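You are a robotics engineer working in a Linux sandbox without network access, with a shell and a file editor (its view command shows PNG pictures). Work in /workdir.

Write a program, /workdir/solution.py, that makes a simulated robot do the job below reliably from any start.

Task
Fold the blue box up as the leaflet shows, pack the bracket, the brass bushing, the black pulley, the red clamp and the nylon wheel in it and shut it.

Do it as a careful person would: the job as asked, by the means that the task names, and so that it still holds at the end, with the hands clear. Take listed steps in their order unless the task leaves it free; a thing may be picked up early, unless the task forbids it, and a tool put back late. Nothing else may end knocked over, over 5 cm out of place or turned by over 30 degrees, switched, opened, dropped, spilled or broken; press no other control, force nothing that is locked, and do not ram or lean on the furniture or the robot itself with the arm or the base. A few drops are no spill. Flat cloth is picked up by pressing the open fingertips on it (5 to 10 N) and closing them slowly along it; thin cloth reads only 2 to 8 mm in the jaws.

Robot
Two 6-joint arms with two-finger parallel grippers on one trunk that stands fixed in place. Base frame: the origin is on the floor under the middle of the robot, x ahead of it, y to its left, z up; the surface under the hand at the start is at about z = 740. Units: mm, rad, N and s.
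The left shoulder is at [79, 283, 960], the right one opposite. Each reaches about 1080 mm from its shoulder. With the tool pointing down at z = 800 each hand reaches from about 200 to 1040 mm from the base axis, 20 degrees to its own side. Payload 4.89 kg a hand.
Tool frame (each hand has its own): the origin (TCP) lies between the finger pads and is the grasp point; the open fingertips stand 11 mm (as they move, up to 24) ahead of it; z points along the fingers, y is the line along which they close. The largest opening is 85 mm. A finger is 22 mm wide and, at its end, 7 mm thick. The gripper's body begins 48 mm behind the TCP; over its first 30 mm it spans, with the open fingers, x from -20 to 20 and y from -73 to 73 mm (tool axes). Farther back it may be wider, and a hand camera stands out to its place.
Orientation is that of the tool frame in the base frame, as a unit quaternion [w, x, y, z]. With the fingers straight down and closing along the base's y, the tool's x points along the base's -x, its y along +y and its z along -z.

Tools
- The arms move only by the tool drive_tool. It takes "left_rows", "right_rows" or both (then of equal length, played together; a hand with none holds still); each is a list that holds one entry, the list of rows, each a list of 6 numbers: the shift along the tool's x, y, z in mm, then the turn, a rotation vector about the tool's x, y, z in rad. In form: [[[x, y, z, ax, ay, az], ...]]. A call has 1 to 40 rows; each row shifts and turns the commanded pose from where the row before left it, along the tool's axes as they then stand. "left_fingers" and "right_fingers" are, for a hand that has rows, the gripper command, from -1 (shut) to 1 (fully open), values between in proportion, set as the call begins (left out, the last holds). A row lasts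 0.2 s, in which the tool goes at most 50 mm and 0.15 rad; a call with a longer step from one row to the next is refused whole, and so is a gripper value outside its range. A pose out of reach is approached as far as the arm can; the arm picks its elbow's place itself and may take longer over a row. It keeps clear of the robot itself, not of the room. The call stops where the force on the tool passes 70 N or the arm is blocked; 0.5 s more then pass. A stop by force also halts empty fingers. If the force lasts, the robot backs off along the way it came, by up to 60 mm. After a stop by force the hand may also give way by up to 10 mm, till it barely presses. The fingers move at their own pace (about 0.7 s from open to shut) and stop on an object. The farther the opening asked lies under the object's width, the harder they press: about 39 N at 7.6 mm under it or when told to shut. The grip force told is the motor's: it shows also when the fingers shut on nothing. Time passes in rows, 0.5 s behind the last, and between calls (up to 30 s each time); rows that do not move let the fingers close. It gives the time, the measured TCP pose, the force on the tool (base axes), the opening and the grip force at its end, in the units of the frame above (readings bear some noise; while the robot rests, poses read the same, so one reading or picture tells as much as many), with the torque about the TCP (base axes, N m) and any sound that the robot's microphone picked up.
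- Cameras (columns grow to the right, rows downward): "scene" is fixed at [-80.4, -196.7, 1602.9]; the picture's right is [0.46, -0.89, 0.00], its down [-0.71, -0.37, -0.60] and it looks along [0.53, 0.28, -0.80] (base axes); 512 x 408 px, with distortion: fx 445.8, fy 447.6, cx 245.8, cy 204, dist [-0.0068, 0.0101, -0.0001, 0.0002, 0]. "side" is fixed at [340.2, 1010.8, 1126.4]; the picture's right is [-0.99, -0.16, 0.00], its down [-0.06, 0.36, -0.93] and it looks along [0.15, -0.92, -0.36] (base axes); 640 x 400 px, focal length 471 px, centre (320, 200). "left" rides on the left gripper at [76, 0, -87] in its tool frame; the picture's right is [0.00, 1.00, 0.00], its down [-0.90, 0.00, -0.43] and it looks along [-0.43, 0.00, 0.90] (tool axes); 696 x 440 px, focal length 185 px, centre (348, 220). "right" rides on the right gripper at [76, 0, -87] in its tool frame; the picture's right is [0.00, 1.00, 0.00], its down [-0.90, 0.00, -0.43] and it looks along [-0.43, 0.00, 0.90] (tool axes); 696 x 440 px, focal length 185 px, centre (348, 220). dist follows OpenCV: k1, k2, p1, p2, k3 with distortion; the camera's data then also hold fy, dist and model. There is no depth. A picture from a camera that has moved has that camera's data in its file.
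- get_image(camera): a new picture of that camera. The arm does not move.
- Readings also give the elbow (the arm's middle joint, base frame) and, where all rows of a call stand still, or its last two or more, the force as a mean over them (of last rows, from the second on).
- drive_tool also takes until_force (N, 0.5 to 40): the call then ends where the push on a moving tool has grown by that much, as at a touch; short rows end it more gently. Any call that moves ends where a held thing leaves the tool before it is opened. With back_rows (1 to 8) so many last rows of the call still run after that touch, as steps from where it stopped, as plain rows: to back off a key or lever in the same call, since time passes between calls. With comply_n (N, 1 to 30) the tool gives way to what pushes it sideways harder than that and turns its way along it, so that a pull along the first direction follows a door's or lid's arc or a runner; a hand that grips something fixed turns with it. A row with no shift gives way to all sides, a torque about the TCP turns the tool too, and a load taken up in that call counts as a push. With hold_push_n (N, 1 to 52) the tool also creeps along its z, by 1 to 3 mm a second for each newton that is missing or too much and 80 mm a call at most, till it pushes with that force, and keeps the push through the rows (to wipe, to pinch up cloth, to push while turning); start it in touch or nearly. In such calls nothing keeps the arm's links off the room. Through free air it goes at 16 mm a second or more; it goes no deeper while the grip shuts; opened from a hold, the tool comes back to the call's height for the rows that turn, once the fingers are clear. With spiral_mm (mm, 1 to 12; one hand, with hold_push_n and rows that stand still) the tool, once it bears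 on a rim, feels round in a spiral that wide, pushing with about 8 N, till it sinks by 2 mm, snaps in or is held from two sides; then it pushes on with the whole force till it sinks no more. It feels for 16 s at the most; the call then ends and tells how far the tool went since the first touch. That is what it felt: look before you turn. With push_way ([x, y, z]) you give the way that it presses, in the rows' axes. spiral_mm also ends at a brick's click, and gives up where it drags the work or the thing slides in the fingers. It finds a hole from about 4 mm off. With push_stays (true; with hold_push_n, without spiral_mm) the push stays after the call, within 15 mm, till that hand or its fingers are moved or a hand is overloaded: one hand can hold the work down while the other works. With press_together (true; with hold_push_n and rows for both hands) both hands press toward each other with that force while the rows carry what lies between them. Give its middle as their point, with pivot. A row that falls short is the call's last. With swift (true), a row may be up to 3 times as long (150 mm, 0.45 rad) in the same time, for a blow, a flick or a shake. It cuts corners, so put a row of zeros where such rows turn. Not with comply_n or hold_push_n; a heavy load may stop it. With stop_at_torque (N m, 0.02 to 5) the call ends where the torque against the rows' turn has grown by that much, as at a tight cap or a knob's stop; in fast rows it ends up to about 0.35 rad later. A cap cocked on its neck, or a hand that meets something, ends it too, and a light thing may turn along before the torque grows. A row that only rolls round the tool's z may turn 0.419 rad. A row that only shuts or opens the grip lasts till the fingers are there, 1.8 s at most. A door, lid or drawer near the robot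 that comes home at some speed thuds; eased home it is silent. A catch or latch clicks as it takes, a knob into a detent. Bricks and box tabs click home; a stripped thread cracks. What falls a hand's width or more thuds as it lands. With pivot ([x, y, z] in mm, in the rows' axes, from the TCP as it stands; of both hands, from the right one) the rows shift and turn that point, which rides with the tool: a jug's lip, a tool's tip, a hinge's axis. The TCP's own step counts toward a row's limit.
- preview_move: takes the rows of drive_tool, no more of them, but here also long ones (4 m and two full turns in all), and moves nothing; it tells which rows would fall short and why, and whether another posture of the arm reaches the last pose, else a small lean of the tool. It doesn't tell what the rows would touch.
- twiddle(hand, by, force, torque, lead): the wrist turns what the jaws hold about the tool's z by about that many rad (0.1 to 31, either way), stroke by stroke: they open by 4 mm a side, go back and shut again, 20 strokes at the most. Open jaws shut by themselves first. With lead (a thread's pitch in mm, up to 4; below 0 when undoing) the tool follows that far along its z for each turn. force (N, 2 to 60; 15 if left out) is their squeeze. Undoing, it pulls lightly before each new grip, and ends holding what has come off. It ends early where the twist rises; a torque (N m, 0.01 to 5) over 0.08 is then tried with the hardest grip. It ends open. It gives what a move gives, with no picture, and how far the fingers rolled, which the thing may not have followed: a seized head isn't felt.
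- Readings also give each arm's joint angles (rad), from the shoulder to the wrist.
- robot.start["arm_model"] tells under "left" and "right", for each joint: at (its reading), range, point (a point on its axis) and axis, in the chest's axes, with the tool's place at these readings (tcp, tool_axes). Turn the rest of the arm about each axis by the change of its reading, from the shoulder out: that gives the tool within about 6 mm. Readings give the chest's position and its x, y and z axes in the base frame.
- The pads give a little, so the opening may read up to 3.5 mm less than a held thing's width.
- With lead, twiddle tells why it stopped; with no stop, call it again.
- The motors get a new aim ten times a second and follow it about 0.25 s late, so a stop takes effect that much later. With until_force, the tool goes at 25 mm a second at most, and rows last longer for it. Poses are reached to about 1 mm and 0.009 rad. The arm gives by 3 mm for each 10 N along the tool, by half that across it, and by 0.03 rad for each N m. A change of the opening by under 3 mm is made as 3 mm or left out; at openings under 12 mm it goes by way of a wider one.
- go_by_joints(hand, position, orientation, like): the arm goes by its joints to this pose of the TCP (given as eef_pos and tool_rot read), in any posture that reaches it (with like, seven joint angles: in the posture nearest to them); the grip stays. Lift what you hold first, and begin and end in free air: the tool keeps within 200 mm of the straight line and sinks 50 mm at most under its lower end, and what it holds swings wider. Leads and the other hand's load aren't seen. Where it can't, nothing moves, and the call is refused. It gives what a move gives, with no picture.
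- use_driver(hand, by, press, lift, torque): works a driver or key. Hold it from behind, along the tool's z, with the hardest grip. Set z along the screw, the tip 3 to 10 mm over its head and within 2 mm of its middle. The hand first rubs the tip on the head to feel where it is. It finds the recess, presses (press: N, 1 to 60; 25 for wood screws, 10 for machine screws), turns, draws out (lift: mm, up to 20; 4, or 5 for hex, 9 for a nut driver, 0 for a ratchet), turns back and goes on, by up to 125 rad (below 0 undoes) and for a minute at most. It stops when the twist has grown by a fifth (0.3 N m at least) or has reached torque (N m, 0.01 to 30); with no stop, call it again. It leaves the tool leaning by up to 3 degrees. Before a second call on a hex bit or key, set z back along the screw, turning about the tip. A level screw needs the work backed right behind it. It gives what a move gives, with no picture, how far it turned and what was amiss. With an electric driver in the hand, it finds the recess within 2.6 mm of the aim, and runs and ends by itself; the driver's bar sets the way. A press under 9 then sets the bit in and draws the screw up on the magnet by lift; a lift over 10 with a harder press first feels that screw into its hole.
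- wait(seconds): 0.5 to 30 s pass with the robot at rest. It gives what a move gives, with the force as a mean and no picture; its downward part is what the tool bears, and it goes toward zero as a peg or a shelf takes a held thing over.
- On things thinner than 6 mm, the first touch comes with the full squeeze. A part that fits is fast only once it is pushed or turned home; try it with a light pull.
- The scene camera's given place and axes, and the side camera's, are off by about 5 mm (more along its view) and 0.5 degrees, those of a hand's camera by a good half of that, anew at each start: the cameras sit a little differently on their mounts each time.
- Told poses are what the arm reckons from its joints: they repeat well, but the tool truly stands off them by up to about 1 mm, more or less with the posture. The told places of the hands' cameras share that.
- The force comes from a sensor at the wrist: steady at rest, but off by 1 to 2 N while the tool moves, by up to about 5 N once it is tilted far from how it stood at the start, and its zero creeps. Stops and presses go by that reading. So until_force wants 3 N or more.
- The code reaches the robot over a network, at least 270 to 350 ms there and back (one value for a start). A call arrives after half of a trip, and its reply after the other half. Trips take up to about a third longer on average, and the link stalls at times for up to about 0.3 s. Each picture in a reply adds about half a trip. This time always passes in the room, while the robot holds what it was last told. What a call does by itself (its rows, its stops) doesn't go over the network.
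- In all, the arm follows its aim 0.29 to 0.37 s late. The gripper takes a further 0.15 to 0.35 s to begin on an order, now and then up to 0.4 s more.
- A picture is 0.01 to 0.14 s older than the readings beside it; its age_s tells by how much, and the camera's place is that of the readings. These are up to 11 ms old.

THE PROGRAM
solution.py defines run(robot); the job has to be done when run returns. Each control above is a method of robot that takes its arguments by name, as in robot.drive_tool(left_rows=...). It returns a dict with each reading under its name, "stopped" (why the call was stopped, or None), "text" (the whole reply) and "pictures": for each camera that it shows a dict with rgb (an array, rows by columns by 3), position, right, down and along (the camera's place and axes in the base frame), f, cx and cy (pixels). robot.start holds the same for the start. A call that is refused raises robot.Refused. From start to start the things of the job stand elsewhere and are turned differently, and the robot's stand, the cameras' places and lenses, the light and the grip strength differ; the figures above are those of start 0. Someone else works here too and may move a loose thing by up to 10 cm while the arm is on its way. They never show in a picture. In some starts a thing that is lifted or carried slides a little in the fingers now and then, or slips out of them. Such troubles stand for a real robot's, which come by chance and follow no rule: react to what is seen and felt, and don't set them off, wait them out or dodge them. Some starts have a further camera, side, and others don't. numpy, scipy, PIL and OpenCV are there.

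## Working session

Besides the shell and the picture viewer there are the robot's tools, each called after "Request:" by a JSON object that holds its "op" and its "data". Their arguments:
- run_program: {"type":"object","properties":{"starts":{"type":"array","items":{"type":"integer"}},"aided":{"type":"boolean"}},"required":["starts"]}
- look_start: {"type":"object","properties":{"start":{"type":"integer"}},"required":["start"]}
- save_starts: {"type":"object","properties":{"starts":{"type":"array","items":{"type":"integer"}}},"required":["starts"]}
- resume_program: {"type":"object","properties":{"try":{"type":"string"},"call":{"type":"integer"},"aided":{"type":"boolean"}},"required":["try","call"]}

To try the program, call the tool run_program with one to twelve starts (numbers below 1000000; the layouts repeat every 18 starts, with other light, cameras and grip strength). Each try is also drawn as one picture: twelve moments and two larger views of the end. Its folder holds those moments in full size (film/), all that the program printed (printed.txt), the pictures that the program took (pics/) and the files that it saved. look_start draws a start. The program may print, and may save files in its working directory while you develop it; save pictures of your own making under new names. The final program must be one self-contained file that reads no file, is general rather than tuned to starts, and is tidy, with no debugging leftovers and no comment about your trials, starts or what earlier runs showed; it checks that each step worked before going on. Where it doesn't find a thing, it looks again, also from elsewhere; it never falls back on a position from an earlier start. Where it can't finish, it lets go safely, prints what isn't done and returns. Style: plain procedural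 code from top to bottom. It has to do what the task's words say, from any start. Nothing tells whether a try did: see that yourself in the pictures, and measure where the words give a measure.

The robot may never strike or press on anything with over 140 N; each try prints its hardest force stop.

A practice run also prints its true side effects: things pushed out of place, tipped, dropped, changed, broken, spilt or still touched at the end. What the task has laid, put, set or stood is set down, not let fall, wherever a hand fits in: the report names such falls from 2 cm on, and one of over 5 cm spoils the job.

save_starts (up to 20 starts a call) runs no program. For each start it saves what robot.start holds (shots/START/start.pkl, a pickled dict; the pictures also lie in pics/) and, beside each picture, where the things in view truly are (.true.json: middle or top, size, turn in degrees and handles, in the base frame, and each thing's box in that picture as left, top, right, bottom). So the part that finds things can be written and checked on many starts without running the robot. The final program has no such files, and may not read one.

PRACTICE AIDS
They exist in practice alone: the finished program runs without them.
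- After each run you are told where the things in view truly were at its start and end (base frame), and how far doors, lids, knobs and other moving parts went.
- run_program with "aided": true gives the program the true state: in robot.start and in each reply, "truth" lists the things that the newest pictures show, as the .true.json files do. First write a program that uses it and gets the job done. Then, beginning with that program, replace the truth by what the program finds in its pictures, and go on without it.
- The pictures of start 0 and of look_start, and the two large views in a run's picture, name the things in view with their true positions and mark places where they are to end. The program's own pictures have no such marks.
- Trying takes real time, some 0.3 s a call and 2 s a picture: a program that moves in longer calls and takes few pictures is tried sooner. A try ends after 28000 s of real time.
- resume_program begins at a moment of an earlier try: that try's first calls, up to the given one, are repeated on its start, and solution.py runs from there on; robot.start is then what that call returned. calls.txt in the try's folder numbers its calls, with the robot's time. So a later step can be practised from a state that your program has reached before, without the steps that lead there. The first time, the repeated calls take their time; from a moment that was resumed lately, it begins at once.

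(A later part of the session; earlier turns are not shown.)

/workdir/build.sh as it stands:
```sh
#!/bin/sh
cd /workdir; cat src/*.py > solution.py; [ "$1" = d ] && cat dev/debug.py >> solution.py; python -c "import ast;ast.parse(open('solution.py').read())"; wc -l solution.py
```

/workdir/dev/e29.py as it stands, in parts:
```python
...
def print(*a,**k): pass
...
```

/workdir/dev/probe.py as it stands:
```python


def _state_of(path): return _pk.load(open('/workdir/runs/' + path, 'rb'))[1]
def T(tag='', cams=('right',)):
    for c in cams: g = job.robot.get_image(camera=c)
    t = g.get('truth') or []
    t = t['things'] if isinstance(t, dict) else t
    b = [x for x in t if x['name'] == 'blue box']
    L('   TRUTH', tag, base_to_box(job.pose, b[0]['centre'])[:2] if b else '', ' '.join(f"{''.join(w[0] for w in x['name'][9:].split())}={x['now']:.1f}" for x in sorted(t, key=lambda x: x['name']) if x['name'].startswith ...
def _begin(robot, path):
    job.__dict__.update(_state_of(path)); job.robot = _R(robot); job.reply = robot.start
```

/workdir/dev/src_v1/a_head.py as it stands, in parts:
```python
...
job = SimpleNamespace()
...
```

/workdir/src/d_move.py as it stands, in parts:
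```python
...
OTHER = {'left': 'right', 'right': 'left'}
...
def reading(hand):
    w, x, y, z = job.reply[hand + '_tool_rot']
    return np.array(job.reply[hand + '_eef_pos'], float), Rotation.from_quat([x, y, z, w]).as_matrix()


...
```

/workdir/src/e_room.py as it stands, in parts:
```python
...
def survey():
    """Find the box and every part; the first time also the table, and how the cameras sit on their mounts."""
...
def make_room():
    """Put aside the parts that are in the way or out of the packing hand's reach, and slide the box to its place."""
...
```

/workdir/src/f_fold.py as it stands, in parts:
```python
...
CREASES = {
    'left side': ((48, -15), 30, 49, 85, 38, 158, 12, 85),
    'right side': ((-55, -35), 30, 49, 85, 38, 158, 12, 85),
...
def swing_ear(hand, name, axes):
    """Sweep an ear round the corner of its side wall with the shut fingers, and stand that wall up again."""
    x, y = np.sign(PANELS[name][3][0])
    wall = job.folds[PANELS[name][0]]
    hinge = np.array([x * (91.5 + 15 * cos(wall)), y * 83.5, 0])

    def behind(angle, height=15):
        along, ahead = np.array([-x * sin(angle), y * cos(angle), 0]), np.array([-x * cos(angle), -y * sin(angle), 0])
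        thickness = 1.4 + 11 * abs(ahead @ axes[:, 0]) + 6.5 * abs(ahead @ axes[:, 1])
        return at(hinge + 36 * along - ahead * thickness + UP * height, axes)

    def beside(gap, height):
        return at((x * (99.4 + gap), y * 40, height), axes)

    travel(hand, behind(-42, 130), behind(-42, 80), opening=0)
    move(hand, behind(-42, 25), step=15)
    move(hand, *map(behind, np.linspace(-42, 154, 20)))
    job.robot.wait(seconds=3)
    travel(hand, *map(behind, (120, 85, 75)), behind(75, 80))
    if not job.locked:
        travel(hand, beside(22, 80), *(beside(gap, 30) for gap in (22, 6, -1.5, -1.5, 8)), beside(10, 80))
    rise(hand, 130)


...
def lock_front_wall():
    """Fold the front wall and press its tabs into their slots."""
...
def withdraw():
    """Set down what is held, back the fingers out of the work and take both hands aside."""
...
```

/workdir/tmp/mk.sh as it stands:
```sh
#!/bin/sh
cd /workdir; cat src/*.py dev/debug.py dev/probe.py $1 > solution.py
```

```bash
cd /workdir; for d in runs/04* runs/05* runs/06*; do if [ -f $d/log.txt ]; then a=$(grep -m1 "== inspect right right front ear" $d/log.txt | grep -oE "\b(rs|ls|rfe|lfe)=[0-9]+" | sort | tr '\n' ' '); e=$(grep -m1 "== inspect right right front ear" $d/log.txt | grep -oE "err \[[^]]*\]"); s=$(grep -E "== inspect left (left|right) side" $d/log.txt | sed -E 's/== inspect left (left|right) side (\[[0-9.]*\]).*err (\[[^]]*\]).*/\1\2\3/' | tr '\n' ' '); [ -n "$a" ] && echo "$d $a $e caught=$(grep -c 'caught' $d/printed.txt) $s"; fi; done
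```

```text
runs/050_start0 lfe=88 ls=87 rfe=93 rs=88  err [ 0.4 -0.3  0.2] caught=0 left[86.0][ 0.  -0.7 -0.1] right[87.0][ 0.7 -0.1 -0.6] 
runs/050_start4 lfe=96 ls=86 rfe=92 rs=87  err [-0.2 -0.5 -0.1] caught=0 left[86.0][-0.3 -0.1  0.3] right[87.0][ 0.1  0.3 -0.1] 
runs/050_start6 lfe=83 ls=87 rfe=94 rs=86  err [-0.6  0.1 -0.4] caught=0 left[87.0][-0.6  0.7 -0. ] right[85.0][-0.6  0.2 -0.6] 
runs/050_start9 lfe=87 ls=87 rfe=90 rs=87  err [ 1.3 -1.2  0.5] caught=0 left[86.0][ 1.2 -0.7  0.5] right[86.0][ 0.6 -1.6 -0.1] 
runs/053_start2 lfe=84 ls=86 rfe=89 rs=86  err [-0.2 -0.5 -0.4] caught=0 left[85.0][-0.2  1.4 -0. ] right[85.0][-0.6  0.5  0.5] 
runs/053_start3 lfe=82 ls=87 rfe=90 rs=87  err [-0.2 -0.1 -0.1] caught=0 left[86.0][0.7 0.9 0.2] right[87.0][ 0.6  0.8 -0.4] 
runs/053_start5 lfe=85 ls=87 rfe=85 rs=86  err [-0.5 -0.7  0.1] caught=1 left[86.0][-0.6 -0.3  0. ] right[85.0][-0.1 -0.5  0.4] 
runs/053_start7 lfe=85 ls=86 rfe=87 rs=87  err [-1.9 -0.4 -0.4] caught=0 left[85.0][-0.8 -0.3  0.2] right[86.0][-0.7 -0.9 -0.3] 
runs/056_start116 lfe=80 ls=86 rfe=91 rs=87  err [ 0.1 -0.4  0.4] caught=0 left[84.0][ 0.2 -0.2 -0. ] right[87.0][0.2 0.2 0.3] 
runs/056_start119 lfe=86 ls=87 rfe=86 rs=86  err [-0.1 -0.   0.2] caught=0 left[86.0][-0.8 -0.8  0.4] right[87.0][-0.8 -0.9 -0. ] 
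runs/056_start122 lfe=85 ls=87 rfe=86 rs=87  err [-0.8 -0.2  0.2] caught=4 left[86.0][-1.1 -0.9  0.5] right[86.0][-0.5 -0.8  0.1] 
runs/056_start136 lfe=90 ls=86 rfe=87 rs=87  err [ 0.  -1.3 -0.5] caught=0 left[86.0][ 0.5  0.1 -0.3] right[85.0][-0.4  0.2  0.2] 
runs/056_start138 lfe=85 ls=87 rfe=87 rs=87  err [ 0.5 -1.1  0. ] caught=0 left[87.0][ 0.  -1.8  0.1] right[86.0][-0.  -0.9  0.5] 
runs/056_start139 lfe=84 ls=87 rfe=87 rs=87  err [-0.2  0.1  0.1] caught=0 left[86.0][-0.3  0.1  0.4] right[86.0][-0.3  0.3 -0.2] 
runs/058_start122 lfe=80 ls=87 rfe=79 rs=87  err [-0.4 -0.9  0.3] caught=0 
runs/060_start122 lfe=79 ls=87 rfe=80 rs=87  err [-0.4 -0.6  0.2] caught=0 
runs/061_start122 lfe=86 ls=89 rfe=87 rs=90  err [-0.6 -0.8 -0.2] caught=0 left[90.0][-0.6 -0.7  0.4] right[90.0][-0.6 -0.7 -0. ] 
runs/063_start107 lfe=87 ls=88 rfe=89 rs=90  err [ 0.3 -1.7  0.1] caught=0 left[88.0][-0.1 -1.1  0.5] right[89.0][ 0.  -1.4 -0.1] 
runs/063_start122 lfe=88 ls=89 rfe=89 rs=91  err [-0.3 -0.4  0.3] caught=0 left[90.0][-0.8 -0.6 -0.2] right[92.0][-0.4 -0.1  0.4] 
runs/063_start123 lfe=88 ls=88 rfe=88 rs=91  err [-1.6 -0.6  0.1] caught=0 left[89.0][-0.8  0.   0.4] right[94.0][-0.7  0.2 -0.2] 
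runs/063_start124 lfe=88 ls=89 rfe=90 rs=91  err [-0.2  0.4  0.4] caught=0 left[89.0][-0.7  0.3 -0.1] right[93.0][0.  0.5 0.3] 
runs/063_start127 lfe=89 ls=90 rfe=91 rs=92  err [ 0.8 -0.1 -0.2] caught=0 left[91.0][ 1.1  0.5 -0.1] right[95.0][ 0.2  0.3 -0.5] 
runs/063_start7 lfe=93 ls=88 rfe=89 rs=89  err [-1.4 -1.1  0.4] caught=1 left[89.0][-1.2  0.5  0.1] right[91.0][-1.   0.  -0.4] 
runs/069_start7 lfe=86 ls=88 rfe=83 rs=89  err [-1.3 -0.4 -0.1] caught=1 
```

```bash
cd /workdir; cat > tmp/x1.py <<'EOF'
_play = play
def play(paths, **o):
    if not _SPLIT or len(paths) > 1: return _play(paths, **o)
    (h, p), = paths.items()
    for k in range(0, len(p), 2):
        r = _play({h: p[k:k + 2]}, **o); T('', ('left',))
        if r: return r
    return False
_SPLIT = []
_move = move
def move(hand, *poses, **o):
    if job.folds.get('wall top') == 50 and len(poses) in (17, 4) and hand == 'right': _SPLIT.append(1)
    try: return _move(hand, *poses, **o)
    finally: _SPLIT.clear()
def run(robot):
    _begin(robot, '063_start7/snap_116.pkl')
    try: lock_front_wall()
    except Trouble as t: print(t)
    T('end')
EOF
tmp/mk.sh tmp/x1.py
```

```text
(no output)
```

Request:
{"op": "resume_program", "data": {"try": "063_start7", "call": 116, "aided": true}}

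```text
start 7: the program ran to its end; ended at 445 s after 64 calls; force stops 0; side effects: none; picture: runs/070_start7/film.png
truly, at the start (base frame, mm): blue box middle [488.0, 173.0, 741.0], turned 0.0 degrees; bracket middle [604.0, -251.0, 749.0], turned -141.0 degrees; blue box inside top [488.0, 175.0, 743.0], turned 0.0 degrees; brass bushing middle [520.0, -115.0, 750.0], turned -24.0 degrees; black pulley middle [683.0, 27.0, 749.0], turned -100.0 degrees; red clamp middle [420.0, -113.0, 749.0], turned -100.0 degrees; nylon wheel middle [623.0, -101.0, 750.0], turned -8.0 degrees; blue box right back ear middle [604.0, 284.0, 741.0], turned to 0.0 degrees (shut 90.0, open 0.0); box leaflet middle [837.0, 302.0, 873.0], turned -86.0 degrees; blue box right side middle [604.0, 173.0, 741.0], turned to 0.0 degrees (shut 90.0, open 0.0); blue box right lid wing middle [594.0, 394.0, 741.0], turned to 0.0 degrees (shut 90.0, open 0.0); blue box back wall middle [488.0, 285.0, 741.0], turned to -0.0 degrees (shut 90.0, open 0.0); blue box lid middle [488.0, 391.0, 741.0], turned to 0.0 degrees (shut 90.0, open 0.0); blue box right front ear middle [603.0, 61.0, 741.0], turned to -0.0 degrees (shut 90.0, open 0.0); blue box left back ear middle [372.0, 284.0, 741.0], turned to 0.0 degrees (shut 90.0, open 0.0); blue box lid flap middle [489.0, 492.0, 741.0], turned to 0.0 degrees (shut 90.0, open 0.0)
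truly, at the end (base frame, mm): blue box middle [534.0, 147.0, 741.0], turned 1.0 degrees; bracket middle [604.0, -251.0, 749.0], turned -141.0 degrees; blue box inside top [534.0, 148.0, 743.0], turned 1.0 degrees; brass bushing middle [520.0, -115.0, 750.0], turned -24.0 degrees; black pulley middle [717.0, -9.0, 749.0], turned -101.0 degrees; red clamp middle [420.0, -113.0, 749.0], turned -100.0 degrees; nylon wheel middle [623.0, -101.0, 750.0], turned -8.0 degrees; blue box right side middle [626.0, 148.0, 766.0], turned to 90.6 degrees (shut 90.0, open 0.0); blue box wall top middle [536.0, 63.0, 791.0], turned to 90.3 degrees (shut 90.0, open 0.0); blue box right front ear middle [598.0, 64.0, 766.0], turned to 89.6 degrees (shut 90.0, open 0.0); blue box inner wall middle [536.0, 67.0, 766.0], turned to 88.9 degrees (shut 90.0, open 0.0); blue box front wall middle [536.0, 60.0, 766.0], turned to 89.4 degrees (shut 90.0, open 0.0); blue box right back ear middle [632.0, 258.0, 766.0], turned to -18.4 degrees (shut 90.0, open 0.0); blue box left front ear middle [474.0, 62.0, 766.0], turned to 89.6 degrees (shut 90.0, open 0.0); blue box left side middle [443.0, 145.0, 766.0], turned to 90.4 degrees (shut 90.0, open 0.0); blue box back wall middle [532.0, 258.0, 742.0], turned to 0.3 degrees (shut 90.0, open 0.0)
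truly, parts that move: blue box right back ear turns from 90 (shut) to 0 (open) degrees: 0 at the start, -18.5 to 0 on the way, -18.4 at the end; blue box right side turns from 90 (shut) to 0 (open) degrees: 0 at the start, 0 to 90.7 on the way, 90.6 at the end; blue box right lid wing turns from 90 (shut) to 0 (open) degrees: 0 at the start, 0 to 0.1 on the way, 0.1 at the end; blue box back wall turns from 90 (shut) to 0 (open) degrees: -0 at the start, -0 to 0.6 on the way, 0.3 at the end; blue box lid turns from 90 (shut) to 0 (open) degrees: 0 at the start, -0.6 to 0 on the way, -0.4 at the end; blue box right front ear turns from 90 (shut) to 0 (open) degrees: -0 at the start, -18.5 to 154.1 on the way, 89.6 at the end; blue box left back ear turns from 90 (shut) to 0 (open) degrees: 0 at the start, -15 to 0 on the way, -14.8 at the end; blue box lid flap turns from 90 (shut) to 0 (open) degrees: 0 at the start, 0 to 0.1 on the way, 0.1 at the end
```

```bash
cd /workdir; grep -v PIC runs/070_start7/log.txt | sed -n 9,56p | sed -E 's/ (rbe|lbe|bw)=-?[0-9.]+//g; s/lock_front_wall>roll_front_wall//' | paste -sd' ' | sed 's/ #/\n#/g' | cut -c1-200
```

```text
#9 356s  R [   0.2 -191.    33. ] F [  0.4 -10.7   3.6] w 85.2   
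#10 358s  R [   0.3 -206.5    0.2] F [ 0.4 -0.3 -0.3] w 85.2   
#11 362s  R [  -0.5 -115.8   98. ] F [ 1.2 -1.6  0.6] w 85.2   
#12 364s  R [  0.1 -98.   72.1] F [ 0.2 -1.6  1.5] w 85.2   
#13 365s  R [  0.2 -91.7  72.6] F [ 0.1 -1.6 -0.9] w 85.2       TRUTH  [2.5 2. ] fw=89.5 iw=5.7 lfe=92.6 ls=88.2 rfe=89.6 wt=9.7
#15 367s  R [  0.2 -88.4  72.3] F [ 0.5 -4.2  0.9] w 85.2       TRUTH  [2.5 2. ] fw=90.6 iw=7.1 lfe=92.6 ls=88.1 rfe=90.7 wt=13.1
#17 369s  R [  0.1 -86.3  71.6] F [-0.3 -5.7  1.6] w 85.2       TRUTH  [2.5 2. ] fw=90.7 iw=9.4 lfe=93.8 ls=88.1 rfe=93.4 wt=16.6
#19 371s  R [ -0.  -82.8  70.1] F [ 0.6 -7.9  2.4] w 85.2       TRUTH  [2.5 2. ] fw=91.2 iw=12.0 lfe=105.8 ls=87.7 rfe=105.4 wt=22.2
#21 373s  R [  0.3 -78.8  67.6] F [ 0.6 -7.2  3.4] w 85.2       TRUTH  [2.5 2. ] fw=91.2 iw=12.2 lfe=106.3 ls=87.7 rfe=106.0 wt=34.2
#23 375s  R [  0.1 -75.9  64.5] F [ 0.9 -5.1  4.8] w 85.2       TRUTH  [2.5 2. ] fw=91.2 iw=12.2 lfe=106.3 ls=87.7 rfe=106.0 wt=45.2
#25 377s  R [  0.3 -73.6  61.1] F [ 0.5 -4.6  4.7] w 85.2       TRUTH  [2.5 2. ] fw=91.2 iw=12.2 lfe=106.3 ls=87.7 rfe=106.0 wt=55.2
#27 379s  R [  0.4 -72.   57.5] F [-1.2 -1.9  5.4] w 85.5       TRUTH  [2.5 2. ] fw=91.1 iw=12.2 lfe=105.1 ls=87.7 rfe=104.6 wt=66.1
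#29 381s  R [  0.3 -71.3  54.6] F [ 0.6 -0.6  5.3] w 85.5       TRUTH  [2.5 2. ] fw=90.9 iw=12.0 lfe=99.8 ls=87.7 rfe=99.4 wt=73.5
#31 383s  R [  0.6 -64.1  53.4] F [ 1.  -2.7  5.2] w 85.2       TRUTH  [2.5 2. ] fw=90.8 iw=9.5 lfe=98.4 ls=87.7 rfe=97.7 wt=79.4
#33 385s  R [  0.9 -54.6  52.7] F [ 0.8 -4.3  6.2] w 85.5       TRUTH  [2.5 2. ] fw=90.8 iw=8.5 lfe=97.8 ls=87.9 rfe=97.1 wt=81.3
#35 387s  R [  0.9 -46.5  49.7] F [ 0.2 -4.4 10.3] w 85.5       TRUTH  [2.5 2. ] fw=90.8 iw=14.1 lfe=97.6 ls=88.8 rfe=97.2 wt=83.5
#37 389s  R [  0.4 -44.6  41.7] F [ 0.4 -0.9  6.2] w 85.5       TRUTH  [2.5 2. ] fw=90.7 iw=15.2 lfe=93.8 ls=90.7 rfe=93.7 wt=97.9
#39 391s  R [  0.6 -44.4  35. ] F [-0.3  0.8  7.9] w 85.5       TRUTH  [2.5 2. ] fw=90.6 iw=28.5 lfe=93.0 ls=90.7 rfe=93.0 wt=98.7
#41 393s  R [  0.5 -45.4  24.9] F [1.1 2.3 5.9] w 85.5       TRUTH  [2.5 2. ] fw=90.6 iw=44.4 lfe=92.2 ls=90.7 rfe=92.0 rs=90.7 wt=98.6
#43 395s  R [  0.5 -45.6  24.5] F [0.9 2.2 5. ] w 85.5       TRUTH  [2.5 2. ] fw=90.5 iw=44.9 lfe=91.4 ls=90.7 rfe=91.1 rs=90.7 wt=98.6
#45 398s >press L [ 2.4 65.9  6.9] F [-6.7  1.  51.3] w 0.0   
#46 401s  R [ -0.1 -47.1   7.2] F [0.1 3.7 0.7] w 85.2   
#47 404s >press R [  0.2 -50.1   7.4] F [ 2.3 14.6  0.5] w 85.2   
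#48 406s >press R [ -0.2 -51.6   7.4] F [ 3.7 19.6 -0.3] w 85.5   
#49 408s >press R [ -0.3 -63.5   8.6] F [ 1.6 19.6  2.6] w 85.5   
#50 411s >press R [ -0.  -68.4   8.1] F [ 2.6 28.4 -2.4] w 85.5   
#51 415s  R [  0.8 -50.5  96. ] F [ 0.3  0.6 -0.8] w 85.2   
#52 416s >inspect>rise R [  0.  -37.6 142.1] F [ 0.4  1.1 -0.8] w 85.2   
#53 418s >inspect>park>rise L [ -0.2 153.1 141.9] F [-1.1  0.9  0.3] w 0.0   
#54 422s >inspect>park L [-42.1 355.3 315.5] F [-0.1 -0.1  0. ] w 0.0   
#55 427s >inspect>look R [ 55.8   0.2 204.5] F [ 0.3 -0.2 -0.2] w 85.2    == inspect right front wall [90.0] [533.8 146.2 740.5   1.2] err [-0.2 -0.8  0.2] true iw=99 wt=80 fw=90 lfe=90 rfe=90 ls=90 r
```

```bash
cd /workdir; tail -3 runs/069_start7/calls.txt; cat > tmp/x1.py <<'EOF'
def run(robot):
    _begin(robot, '063_start7/snap_116.pkl')
    job.folds.update({'front wall': 60, 'wall top': 50, 'inner wall': 50})
    job.aim = {h: reading(h) for h in OTHER}
    withdraw(); survey(); make_room()
    T('begin')
    try: lock_front_wall()
    except Trouble as t: print(t)
    T('end')
EOF
tmp/mk.sh tmp/x1.py
```

```text
128 366.2 s drive_tool
129 369.1 s drive_tool
130 369.6 s get_image
```

Request:
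{"op": "resume_program", "data": {"try": "069_start7", "call": 129, "aided": true}}

```text
start 7: the program ran to its end; ended at 497 s after 47 calls; force stops 0; side effects: none; picture: runs/071_start7/film.png
truly, at the start (base frame, mm): blue box middle [488.0, 173.0, 741.0], turned 0.0 degrees; bracket middle [604.0, -251.0, 749.0], turned -141.0 degrees; blue box inside top [488.0, 175.0, 743.0], turned 0.0 degrees; brass bushing middle [520.0, -115.0, 750.0], turned -24.0 degrees; black pulley middle [683.0, 27.0, 749.0], turned -100.0 degrees; red clamp middle [420.0, -113.0, 749.0], turned -100.0 degrees; nylon wheel middle [623.0, -101.0, 750.0], turned -8.0 degrees; blue box right back ear middle [604.0, 284.0, 741.0], turned to 0.0 degrees (shut 90.0, open 0.0); box leaflet middle [837.0, 302.0, 873.0], turned -86.0 degrees; blue box right side middle [604.0, 173.0, 741.0], turned to 0.0 degrees (shut 90.0, open 0.0); blue box right lid wing middle [594.0, 394.0, 741.0], turned to 0.0 degrees (shut 90.0, open 0.0); blue box back wall middle [488.0, 285.0, 741.0], turned to -0.0 degrees (shut 90.0, open 0.0); blue box lid middle [488.0, 391.0, 741.0], turned to 0.0 degrees (shut 90.0, open 0.0); blue box right front ear middle [603.0, 61.0, 741.0], turned to -0.0 degrees (shut 90.0, open 0.0); blue box left back ear middle [372.0, 284.0, 741.0], turned to 0.0 degrees (shut 90.0, open 0.0); blue box lid flap middle [489.0, 492.0, 741.0], turned to 0.0 degrees (shut 90.0, open 0.0)
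truly, at the end (base frame, mm): blue box middle [533.0, 149.0, 741.0], turned 0.0 degrees; bracket middle [604.0, -251.0, 749.0], turned -141.0 degrees; blue box inside top [533.0, 151.0, 743.0], turned 0.0 degrees; brass bushing middle [520.0, -115.0, 750.0], turned -24.0 degrees; black pulley middle [717.0, -9.0, 749.0], turned -101.0 degrees; red clamp middle [420.0, -113.0, 749.0], turned -100.0 degrees; nylon wheel middle [623.0, -101.0, 750.0], turned -8.0 degrees; blue box right side middle [625.0, 149.0, 766.0], turned to 90.4 degrees (shut 90.0, open 0.0); blue box wall top middle [534.0, 65.0, 791.0], turned to 90.2 degrees (shut 90.0, open 0.0); blue box right front ear middle [596.0, 66.0, 766.0], turned to 89.6 degrees (shut 90.0, open 0.0); blue box inner wall middle [534.0, 69.0, 766.0], turned to 89.0 degrees (shut 90.0, open 0.0); blue box front wall middle [534.0, 62.0, 766.0], turned to 89.4 degrees (shut 90.0, open 0.0); blue box right back ear middle [633.0, 259.0, 766.0], turned to -18.4 degrees (shut 90.0, open 0.0); blue box left front ear middle [472.0, 65.0, 766.0], turned to 89.6 degrees (shut 90.0, open 0.0); blue box left side middle [442.0, 148.0, 766.0], turned to 90.3 degrees (shut 90.0, open 0.0); blue box back wall middle [533.0, 260.0, 742.0], turned to 0.2 degrees (shut 90.0, open 0.0)
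truly, parts that move: blue box right back ear turns from 90 (shut) to 0 (open) degrees: 0 at the start, -18.5 to 0 on the way, -18.4 at the end; blue box right side turns from 90 (shut) to 0 (open) degrees: 0 at the start, 0 to 90.5 on the way, 90.4 at the end; blue box right lid wing turns from 90 (shut) to 0 (open) degrees: 0 at the start, 0 to 0.1 on the way, 0.1 at the end; blue box back wall turns from 90 (shut) to 0 (open) degrees: -0 at the start, -0 to 0.6 on the way, 0.2 at the end; blue box lid turns from 90 (shut) to 0 (open) degrees: 0 at the start, -0.6 to 0 on the way, -0.3 at the end; blue box right front ear turns from 90 (shut) to 0 (open) degrees: -0 at the start, -18.5 to 145 on the way, 89.6 at the end; blue box left back ear turns from 90 (shut) to 0 (open) degrees: 0 at the start, -15 to 0 on the way, -14.9 at the end; blue box lid flap turns from 90 (shut) to 0 (open) degrees: 0 at the start, 0 to 0.1 on the way, 0.1 at the end
```

```bash
cd /workdir; cat runs/04*/printed.txt runs/05*/printed.txt runs/06*/printed.txt 2>/dev/null | grep -E "^While|Not done" | cut -c1-140 | sort | uniq -c | sort -rn | head -30; grep -l -iE "slip|leaves|left the tool|thud" runs/0[456]*/log.txt
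```

```text
      6 While locking the front wall: the inner wall is caught on an ear
      3 While packing the brass bushing: the brass bushing is not seen in the box
      2 While locking the front wall: a pose was out of reach
      1 While withdrawing: stopped in row 4 (right hand): the held thing left the tool; the commanded pose is now the measured one
      1 While withdrawing: a pose was out of reach
      1 While turning in the front ears: a front ear still sticks out
      1 While shutting the lid: the lid stands open
      1 While packing the brass bushing: the brass bushing is not where it was
      1 While measuring the cameras: stopped in row 8 (right hand): the held thing left the tool; the commanded pose is now the measured one
      1 While measuring the cameras: something lies in the way of the fingers
      1 While folding the left wing: the fingers did not find the table beside the card
      1 While folding the left side: stopped in row 8 (right hand): the force on the tool passed its limit at 70 N (the readings are from after the 
      1 Not done: packing the brass bushing, packing the black pulley, packing the nylon wheel, packing the red clamp, packing the bracket, shutting
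      1 Not done: locking the front wall, turning in the back ears, raising the back wall, folding the left wing, folding the right wing, folding th
runs/050_start6/log.txt
runs/053_start2/log.txt
```

```bash
cd /workdir; grep -n -B6 -A12 -iE "slip|leaves|left the tool|thud" runs/050_start6/log.txt runs/053_start2/log.txt | cut -c1-230 | head -80
```

```text
runs/050_start6/log.txt-185-#171 449s lock_front_wall>roll_front_wall R [   0.1 -190.1   33.8] F [ 0.2 -9.   3.8] w 85.2   
runs/050_start6/log.txt-186-#172 451s lock_front_wall>roll_front_wall R [   0.5 -205.9    1.1] F [-0.2  0.6  0.9] w 84.8   
runs/050_start6/log.txt-187-#173 454s lock_front_wall>roll_front_wall R [   0.4 -161.5   70.4] F [-0.7 -3.1  1.7] w 84.8   
runs/050_start6/log.txt-188-#174 456s lock_front_wall>roll_front_wall R [  0.5 -97.7  72.6] F [-0.3 -2.1  2.1] w 85.2   
runs/050_start6/log.txt-189-#175 460s lock_front_wall>roll_front_wall R [  0.5 -68.7  55.6] F [-0.1 -5.7  8.6] w 85.6   
runs/050_start6/log.txt-190-#176 463s lock_front_wall>roll_front_wall R [  1.  -46.5  50.5] F [ -4.3 -14.9  59.3] w 87.1   
runs/050_start6/log.txt:191:#177 465s withdraw>rise R [ -0.2 -47.1 156.4] F [-0.2  0.1  0.3] w 84.8 stopped in row 4 (right hand): the held thing left the tool; the commanded pose is now the measured one  
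runs/050_start6/log.txt-192-#178 466s withdraw>rise R [ -0.2 -47.5 213.6] F [-0.4  0.8  0.3] w 84.8   
runs/050_start6/log.txt-193-#179 469s withdraw>rise L [  0.6 175.8 186.3] F [-0.1 -1.3 -0.7] w 0.0   
runs/050_start6/log.txt-194-#180 474s withdraw>park R [ 259.8 -584.4  329.8] F [-0.5  0.7  0.4] w 84.8   
runs/050_start6/log.txt-195-#181 478s withdraw>park L [-216.   294.2  315.9] F [ 0.2  0.  -0.2] w 0.0   
runs/050_start6/log.txt-196-#182 482s survey>look_round>look L [-98.9 191.4 289.3] F [-0.  -0.6 -0.1] w 85.2   
runs/050_start6/log.txt-197-#183 PIC left survey>look_round>look
runs/050_start6/log.txt-198-#184 486s survey>look_round>look L [ 92.3 120.5 289.4] F [-0.6  0.1 -0.3] w 85.2   
runs/050_start6/log.txt-199-#185 PIC left survey>look_round>look
runs/050_start6/log.txt-200-#186 491s survey>look_round>look L [ 58.5 -42.3 289.5] F [-0.9  2.3  1.2] w 85.2   
runs/050_start6/log.txt-201-#187 PIC left survey>look_round>look
runs/050_start6/log.txt-202-#188 496s survey>look_round>park L [-216.1  294.6  328.6] F [-0.1  0.6  0.3] w 85.2   
runs/050_start6/log.txt-203-#189 499s survey>look_round>look R [ 127.7 -228.2  289.9] F [ 0.3  0.9 -0.1] w 84.8   
--
runs/053_start2/log.txt-33-#31 PIC right make_room>put_aside>take>look
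runs/053_start2/log.txt-34-#32 72s make_room>put_aside>take R [ -77.8 -228.9   33.3] F [-0.2  0.3 -0.3] w 50.4   
runs/053_start2/log.txt-35-#33 74s make_room>put_aside>take>descend R [ -77.9 -229.4    8.1] F [ 0.   0.1 -0.6] w 50.4   
runs/053_start2/log.txt-36-#34 77s make_room>put_aside>take R [ -77.8 -229.3    5.2] F [-0.1  0.3 -0.3] w 24.0   
runs/053_start2/log.txt-37-#35 78s make_room>put_aside>take R [ -78.1 -229.4   33.1] F [-0.4  0.4 -1. ] w 24.0   
runs/053_start2/log.txt-38-== take right brass bushing [551.5  16.5   0. ]
runs/053_start2/log.txt:39:#36 81s make_room>put_aside R [-229.6 -294.2   13.7] F [-0.3  0.9  0.8] w 0.0 stopped in row 8 (right hand): the held thing left the tool; the commanded pose is now the measured one  
runs/053_start2/log.txt-40-#37 83s withdraw>set_down R [-229.5 -294.2   13.5] F [0.4 0.9 0.4] w 12.0   
runs/053_start2/log.txt-41-#38 85s withdraw>set_down>rise R [-229.6 -294.1  100.1] F [-0.1  0.3 -0.6] w 12.0   
runs/053_start2/log.txt-42-#39 86s withdraw>rise R [-229.7 -294.6  199.8] F [-0.7  0.7 -0.5] w 12.0   
runs/053_start2/log.txt-43-#40 90s withdraw>park R [-290.2 -705.6  311.8] F [ 0.3  0.8 -0.3] w 12.0   
runs/053_start2/log.txt-44-#41 93s survey>look_round>look L [ -1.8  99.8 285.4] F [-1.8 -1.5  0.4] w 85.2   
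runs/053_start2/log.txt-45-#42 PIC left survey>look_round>look
runs/053_start2/log.txt-46-#43 97s survey>look_round>look L [ 83.  -85.6 285.7] F [-0.  -1.1  0.8] w 85.2   
runs/053_start2/log.txt-47-#44 PIC left survey>look_round>look
runs/053_start2/log.txt-48-#45 102s survey>look_round>look L [ -53.7 -177.4  286.1] F [1.9 1.1 0. ] w 85.2   
runs/053_start2/log.txt-49-#46 PIC left survey>look_round>look
runs/053_start2/log.txt-50-#47 107s survey>look_round>park L [-10.  255.5 324.9] F [-0.2 -0.1  0. ] w 85.2   
runs/053_start2/log.txt-51-#48 110s survey>look_round>look R [-134.5 -358.9  285.2] F [-1.1  1.2 -0.3] w 85.2   
```

```bash
cd /workdir; sed -i "s/'left side': ((48, -15), 30, 49, 85, 38, 158, 12, 85)/'left side': ((48, -15), 30, 49, 85, 38, 160, 12, 85)/; s/np.linspace(-42, 154, 20)/np.linspace(-42, 153, 20)/" src/f_fold.py; ./build.sh d
```

```text
1320 solution.py
```

Request:
{"op": "run_program", "data": {"starts": [200,201,202,203,204,205,206,207,208,209,210,211], "aided": true}}

```text
start 200: the program ran to its end; ended at 992 s after 387 calls; force stops 0; side effects: none; picture: runs/072_start200/film.png
truly, at the start (base frame, mm): blue box middle [562.0, 257.0, 741.0], turned 16.0 degrees; bracket middle [367.0, -13.0, 749.0], turned -135.0 degrees; blue box inside top [562.0, 259.0, 743.0], turned 16.0 degrees; brass bushing middle [552.0, 17.0, 750.0], turned -160.0 degrees; black pulley middle [515.0, -70.0, 749.0], turned 67.0 degrees; red clamp middle [673.0, -111.0, 749.0], turned -5.0 degrees; nylon wheel middle [594.0, -85.0, 750.0], turned 49.0 degrees; blue box back wall middle [531.0, 364.0, 741.0], turned to -0.0 degrees (shut 90.0, open 0.0); blue box right side middle [674.0, 290.0, 741.0], turned to 0.0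 degrees (shut 90.0, open 0.0); blue box left side middle [451.0, 225.0, 741.0], turned to 0.0 degrees (shut 90.0, open 0.0); blue box front wall middle [593.0, 150.0, 741.0], turned to -0.0 degrees (shut 90.0, open 0.0); blue box wall top middle [601.0, 124.0, 741.0], turned to -0.0 degrees (shut 90.0, open 0.0); blue box right back ear middle [643.0, 396.0, 741.0], turned to 0.0 degrees (shut 90.0, open 0.0); blue box left back ear middle [420.0, 331.0, 741.0], turned to 0.0 degrees (shut 90.0, open 0.0); blue box right front ear middle [705.0, 182.0, 741.0], turned to -0.0 degrees (shut 90.0, open 0.0); blue box left front ear middle [482.0, 117.0, 741.0], turned to -0.0 degrees (shut 90.0, open 0.0)
truly, at the end (base frame, mm): blue box middle [580.0, 121.0, 741.0], turned 9.0 degrees; bracket middle [575.0, 157.0, 752.0], turned -171.0 degrees; blue box inside top [580.0, 122.0, 743.0], turned 9.0 degrees; brass bushing middle [519.0, 148.0, 753.0], turned -164.0 degrees; black pulley middle [549.0, 92.0, 752.0], turned 65.0 degrees; red clamp middle [630.0, 166.0, 752.0], turned 8.0 degrees; nylon wheel middle [619.0, 102.0, 753.0], turned 48.0 degrees; green work shirt middle [635.0, -494.0, 781.0], its own corners (two of the hem, then the upper outer ends) [[499.0, -450.0, 742.0], [635.0, -476.0, 741.0], [549.0, -571.0, 743.0], [565.0, -415.0, 741.0]], the middle of its top edge [774.0, -503.0, 749.0], 13% lying open; black thumb nut middle [570.0, 678.0, 754.0], turned -90.0 degrees; bronze half nut middle [618.0, 678.0, 761.0], turned -90.0 degrees; black thumb nut middle [570.0, 738.0, 754.0], turned -90.0 degrees; bronze half nut middle [618.0, 738.0, 761.0], turned -90.0 degrees; blue box back wall middle [566.0, 207.0, 766.0], turned to 87.7 degrees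 (shut 90.0, open 0.0); blue box left back ear middle [504.0, 192.0, 766.0], turned to 91.4 degrees (shut 90.0, open 0.0)
truly, parts that move: blue box back wall turns from 90 (shut) to 0 (open) degrees: -0 at the start, -0 to 90.6 on the way, 87.7 at the end; blue box right side turns from 90 (shut) to 0 (open) degrees: 0 at the start, 0 to 152.2 on the way, 90.5 at the end; blue box left side turns from 90 (shut) to 0 (open) degrees: 0 at the start, 0 to 151.3 on the way, 90.4 at the end; blue box front wall turns from 90 (shut) to 0 (open) degrees: -0 at the start, -0.1 to 91 on the way, 89.4 at the end; blue box wall top turns from 90 (shut) to 0 (open) degrees: -0 at the start, -0.2 to 98.4 on the way, 89.6 at the end; blue box right back ear turns from 90 (shut) to 0 (open) degrees: 0 at the start, -50.2 to 158.2 on the way, 90.7 at the end; blue box left back ear turns from 90 (shut) to 0 (open) degrees: 0 at the start, -47.2 to 161.4 on the way, 91.4 at the end; blue box right front ear turns from 90 (shut) to 0 (open) degrees: -0 at the start, -50.3 to 153.1 on the way, 89.6 at the end
While measuring the cameras: the brass bushing is not in the fingers
The box is folded, packed and shut.

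start 201: the program ran to its end; ended at 571 s after 205 calls; force stops 4, the hardest at 78 N; side effects: none; picture: runs/072_start201/film.png
truly, at the start (base frame, mm): blue box middle [536.0, 132.0, 741.0], turned -12.0 degrees; bracket middle [490.0, -230.0, 749.0], turned -62.0 degrees; blue box inside top [536.0, 134.0, 743.0], turned -12.0 degrees; brass bushing middle [616.0, -291.0, 750.0], turned -84.0 degrees; black pulley middle [579.0, -208.0, 749.0], turned 100.0 degrees; red clamp middle [414.0, -160.0, 749.0], turned 107.0 degrees; nylon wheel middle [361.0, -27.0, 750.0], turned 13.0 degrees; blue box front wall middle [513.0, 23.0, 741.0], turned to -0.0 degrees (shut 90.0, open 0.0); blue box right side middle [650.0, 108.0, 741.0], turned to 0.0 degrees (shut 90.0, open 0.0); blue box back wall middle [559.0, 241.0, 741.0], turned to -0.0 degrees (shut 90.0, open 0.0); blue box wall top middle [507.0, -4.0, 741.0], turned to -0.0 degrees (shut 90.0, open 0.0); blue box left side middle [422.0, 156.0, 741.0], turned to 0.0 degrees (shut 90.0, open 0.0); blue box right front ear middle [626.0, -2.0, 741.0], turned to -0.0 degrees (shut 90.0, open 0.0); blue box inner wall middle [501.0, -31.0, 741.0], turned to -0.0 degrees (shut 90.0, open 0.0); blue box right back ear middle [672.0, 216.0, 741.0], turned to 0.0 degrees (shut 90.0, open 0.0); box leaflet middle [800.0, 172.0, 873.0], turned -96.0 degrees
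truly, at the end (base frame, mm): blue box middle [492.0, 124.0, 741.0], turned -13.0 degrees; bracket middle [490.0, -230.0, 749.0], turned -62.0 degrees; blue box inside top [492.0, 126.0, 743.0], turned -13.0 degrees; brass bushing middle [616.0, -291.0, 750.0], turned -84.0 degrees; black pulley middle [579.0, -208.0, 749.0], turned 100.0 degrees; red clamp middle [414.0, -160.0, 749.0], turned 107.0 degrees; nylon wheel middle [340.0, -104.0, 750.0], turned 12.0 degrees; black thumb nut middle [570.0, 578.0, 754.0], turned -90.0 degrees; green work shirt middle [635.0, -594.0, 781.0], its own corners (two of the hem, then the upper outer ends) [[499.0, -550.0, 742.0], [635.0, -576.0, 741.0], [549.0, -671.0, 743.0], [565.0, -515.0, 741.0]], the middle of its top edge [774.0, -603.0, 749.0], 13% lying open; bronze half nut middle [618.0, 578.0, 761.0], turned -90.0 degrees; blue box lid flap middle [563.0, 435.0, 742.0], turned to 0.1 degrees (shut 90.0, open 0.0); black thumb nut middle [570.0, 638.0, 754.0], turned -90.0 degrees; blue box left lid wing middle [438.0, 363.0, 742.0], turned to 0.1 degrees (shut 90.0, open 0.0); bronze half nut middle [618.0, 638.0, 761.0], turned -90.0 degrees; blue box lid middle [540.0, 336.0, 742.0], turned to -0.0 degrees (shut 90.0, open 0.0); brass thumb nut middle [570.0, 698.0, 754.0], turned -90.0 degrees
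truly, parts that move: blue box front wall turns from 90 (shut) to 0 (open) degrees: -0 at the start, -0 to 0.4 on the way, 0.3 at the end; blue box right side turns from 90 (shut) to 0 (open) degrees: 0 at the start, 0 to 153.6 on the way, 91.7 at the end; blue box back wall turns from 90 (shut) to 0 (open) degrees: -0 at the start, -0.3 to 0.2 on the way, 0 at the end; blue box wall top turns from 90 (shut) to 0 (open) degrees: -0 at the start, -0 to 0.5 on the way, 0.4 at the end; blue box left side turns from 90 (shut) to 0 (open) degrees: 0 at the start, 0 to 154.6 on the way, 81.3 at the end; blue box right front ear turns from 90 (shut) to 0 (open) degrees: -0 at the start, -55.1 to 153.5 on the way, 90.9 at the end; blue box inner wall turns from 90 (shut) to 0 (open) degrees: -0 at the start, -0 to -0 on the way, -0 at the end; blue box right back ear turns from 90 (shut) to 0 (open) degrees: 0 at the start, -55 to 0.1 on the way, -28.8 at the end
While turning in the front ears: stopped in row 3 (right hand): the force on the tool passed its limit at 76 N (the readings are from after the stop); the commanded pose is now the measured one
While turning in the front ears: stopped in row 3 (right hand): the force on the tool passed its limit at 78 N (the readings are from after the stop); the commanded pose is now the measured one
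While turning in the front ears: stopped in row 3 (right hand): the force on the tool passed its limit at 75 N (the readings are from after the stop); the commanded pose is now the measured one
While turning in the front ears: stopped in row 3 (right hand): the force on the tool passed its limit at 76 N (the readings are from after the stop); the commanded pose is now the measured one
Not done: turning in the front ears, locking the front wall, turning in the back ears, raising the back wall, folding the left wing, folding the right wing, folding the flap, standing the tray on the table, packing the brass bushing, packing the black pulley, packing the nylon wheel, packing the red clamp, packing the bracket, shutting the lid

start 202: the program ran to its end; ended at 655 s after 236 calls; force stops 2, the hardest at 72 N; side effects: none; picture: runs/072_start202/film.png
truly, at the start (base frame, mm): blue box middle [655.0, 92.0, 741.0], turned 50.0 degrees; bracket middle [892.0, -226.0, 749.0], turned 87.0 degrees; blue box inside top [653.0, 93.0, 743.0], turned 50.0 degrees; brass bushing middle [759.0, -152.0, 750.0], turned -108.0 degrees; black pulley middle [968.0, 106.0, 749.0], turned -72.0 degrees; red clamp middle [828.0, -190.0, 749.0], turned 113.0 degrees; nylon wheel middle [850.0, -56.0, 750.0], turned 55.0 degrees; blue box right back ear middle [644.0, 252.0, 741.0], turned to 0.0 degrees (shut 90.0, open 0.0); blue box right lid wing middle [554.0, 315.0, 741.0], turned to 0.0 degrees (shut 90.0, open 0.0); blue box left front ear middle [666.0, -69.0, 741.0], turned to -0.0 degrees (shut 90.0, open 0.0); blue box back wall middle [569.0, 164.0, 741.0], turned to -0.0 degrees (shut 90.0, open 0.0); blue box lid middle [488.0, 232.0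, 741.0], turned to 0.0 degrees (shut 90.0, open 0.0); blue box right side middle [729.0, 181.0, 741.0], turned to 0.0 degrees (shut 90.0, open 0.0); blue box left side middle [580.0, 3.0, 741.0], turned to 0.0 degrees (shut 90.0, open 0.0); blue box lid flap middle [410.0, 297.0, 741.0], turned to 0.0 degrees (shut 90.0, open 0.0); bronze half nut middle [453.0, 492.0, 761.0], turned -45.0 degrees
truly, at the end (base frame, mm): blue box middle [659.0, 81.0, 741.0], turned 21.0 degrees; bracket middle [892.0, -226.0, 749.0], turned 87.0 degrees; blue box inside top [658.0, 82.0, 743.0], turned 21.0 degrees; brass bushing middle [759.0, -152.0, 750.0], turned -108.0 degrees; black pulley middle [867.0, -121.0, 749.0], turned -93.0 degrees; red clamp middle [828.0, -190.0, 749.0], turned 113.0 degrees; nylon wheel middle [824.0, -263.0, 750.0], turned 56.0 degrees; bronze half nut middle [453.0, 492.0, 761.0], turned -45.0 degrees; bronze half nut middle [410.0, 535.0, 761.0], turned -45.0 degrees; black thumb nut middle [419.0, 458.0, 754.0], turned -45.0 degrees; short lead screw middle [425.0, 591.0, 763.0], turned -135.0 degrees; long lead screw middle [457.0, 624.0, 763.0], turned -135.0 degrees; black thumb nut middle [376.0, 501.0, 754.0], turned -45.0 degrees; graduated collar middle [614.0, 648.0, 783.0], turned -45.0 degrees; slide parts board middle [454.0, 621.0, 766.0], turned -45.0 degrees; brass thumb nut middle [334.0, 543.0, 754.0], turned -45.0 degrees
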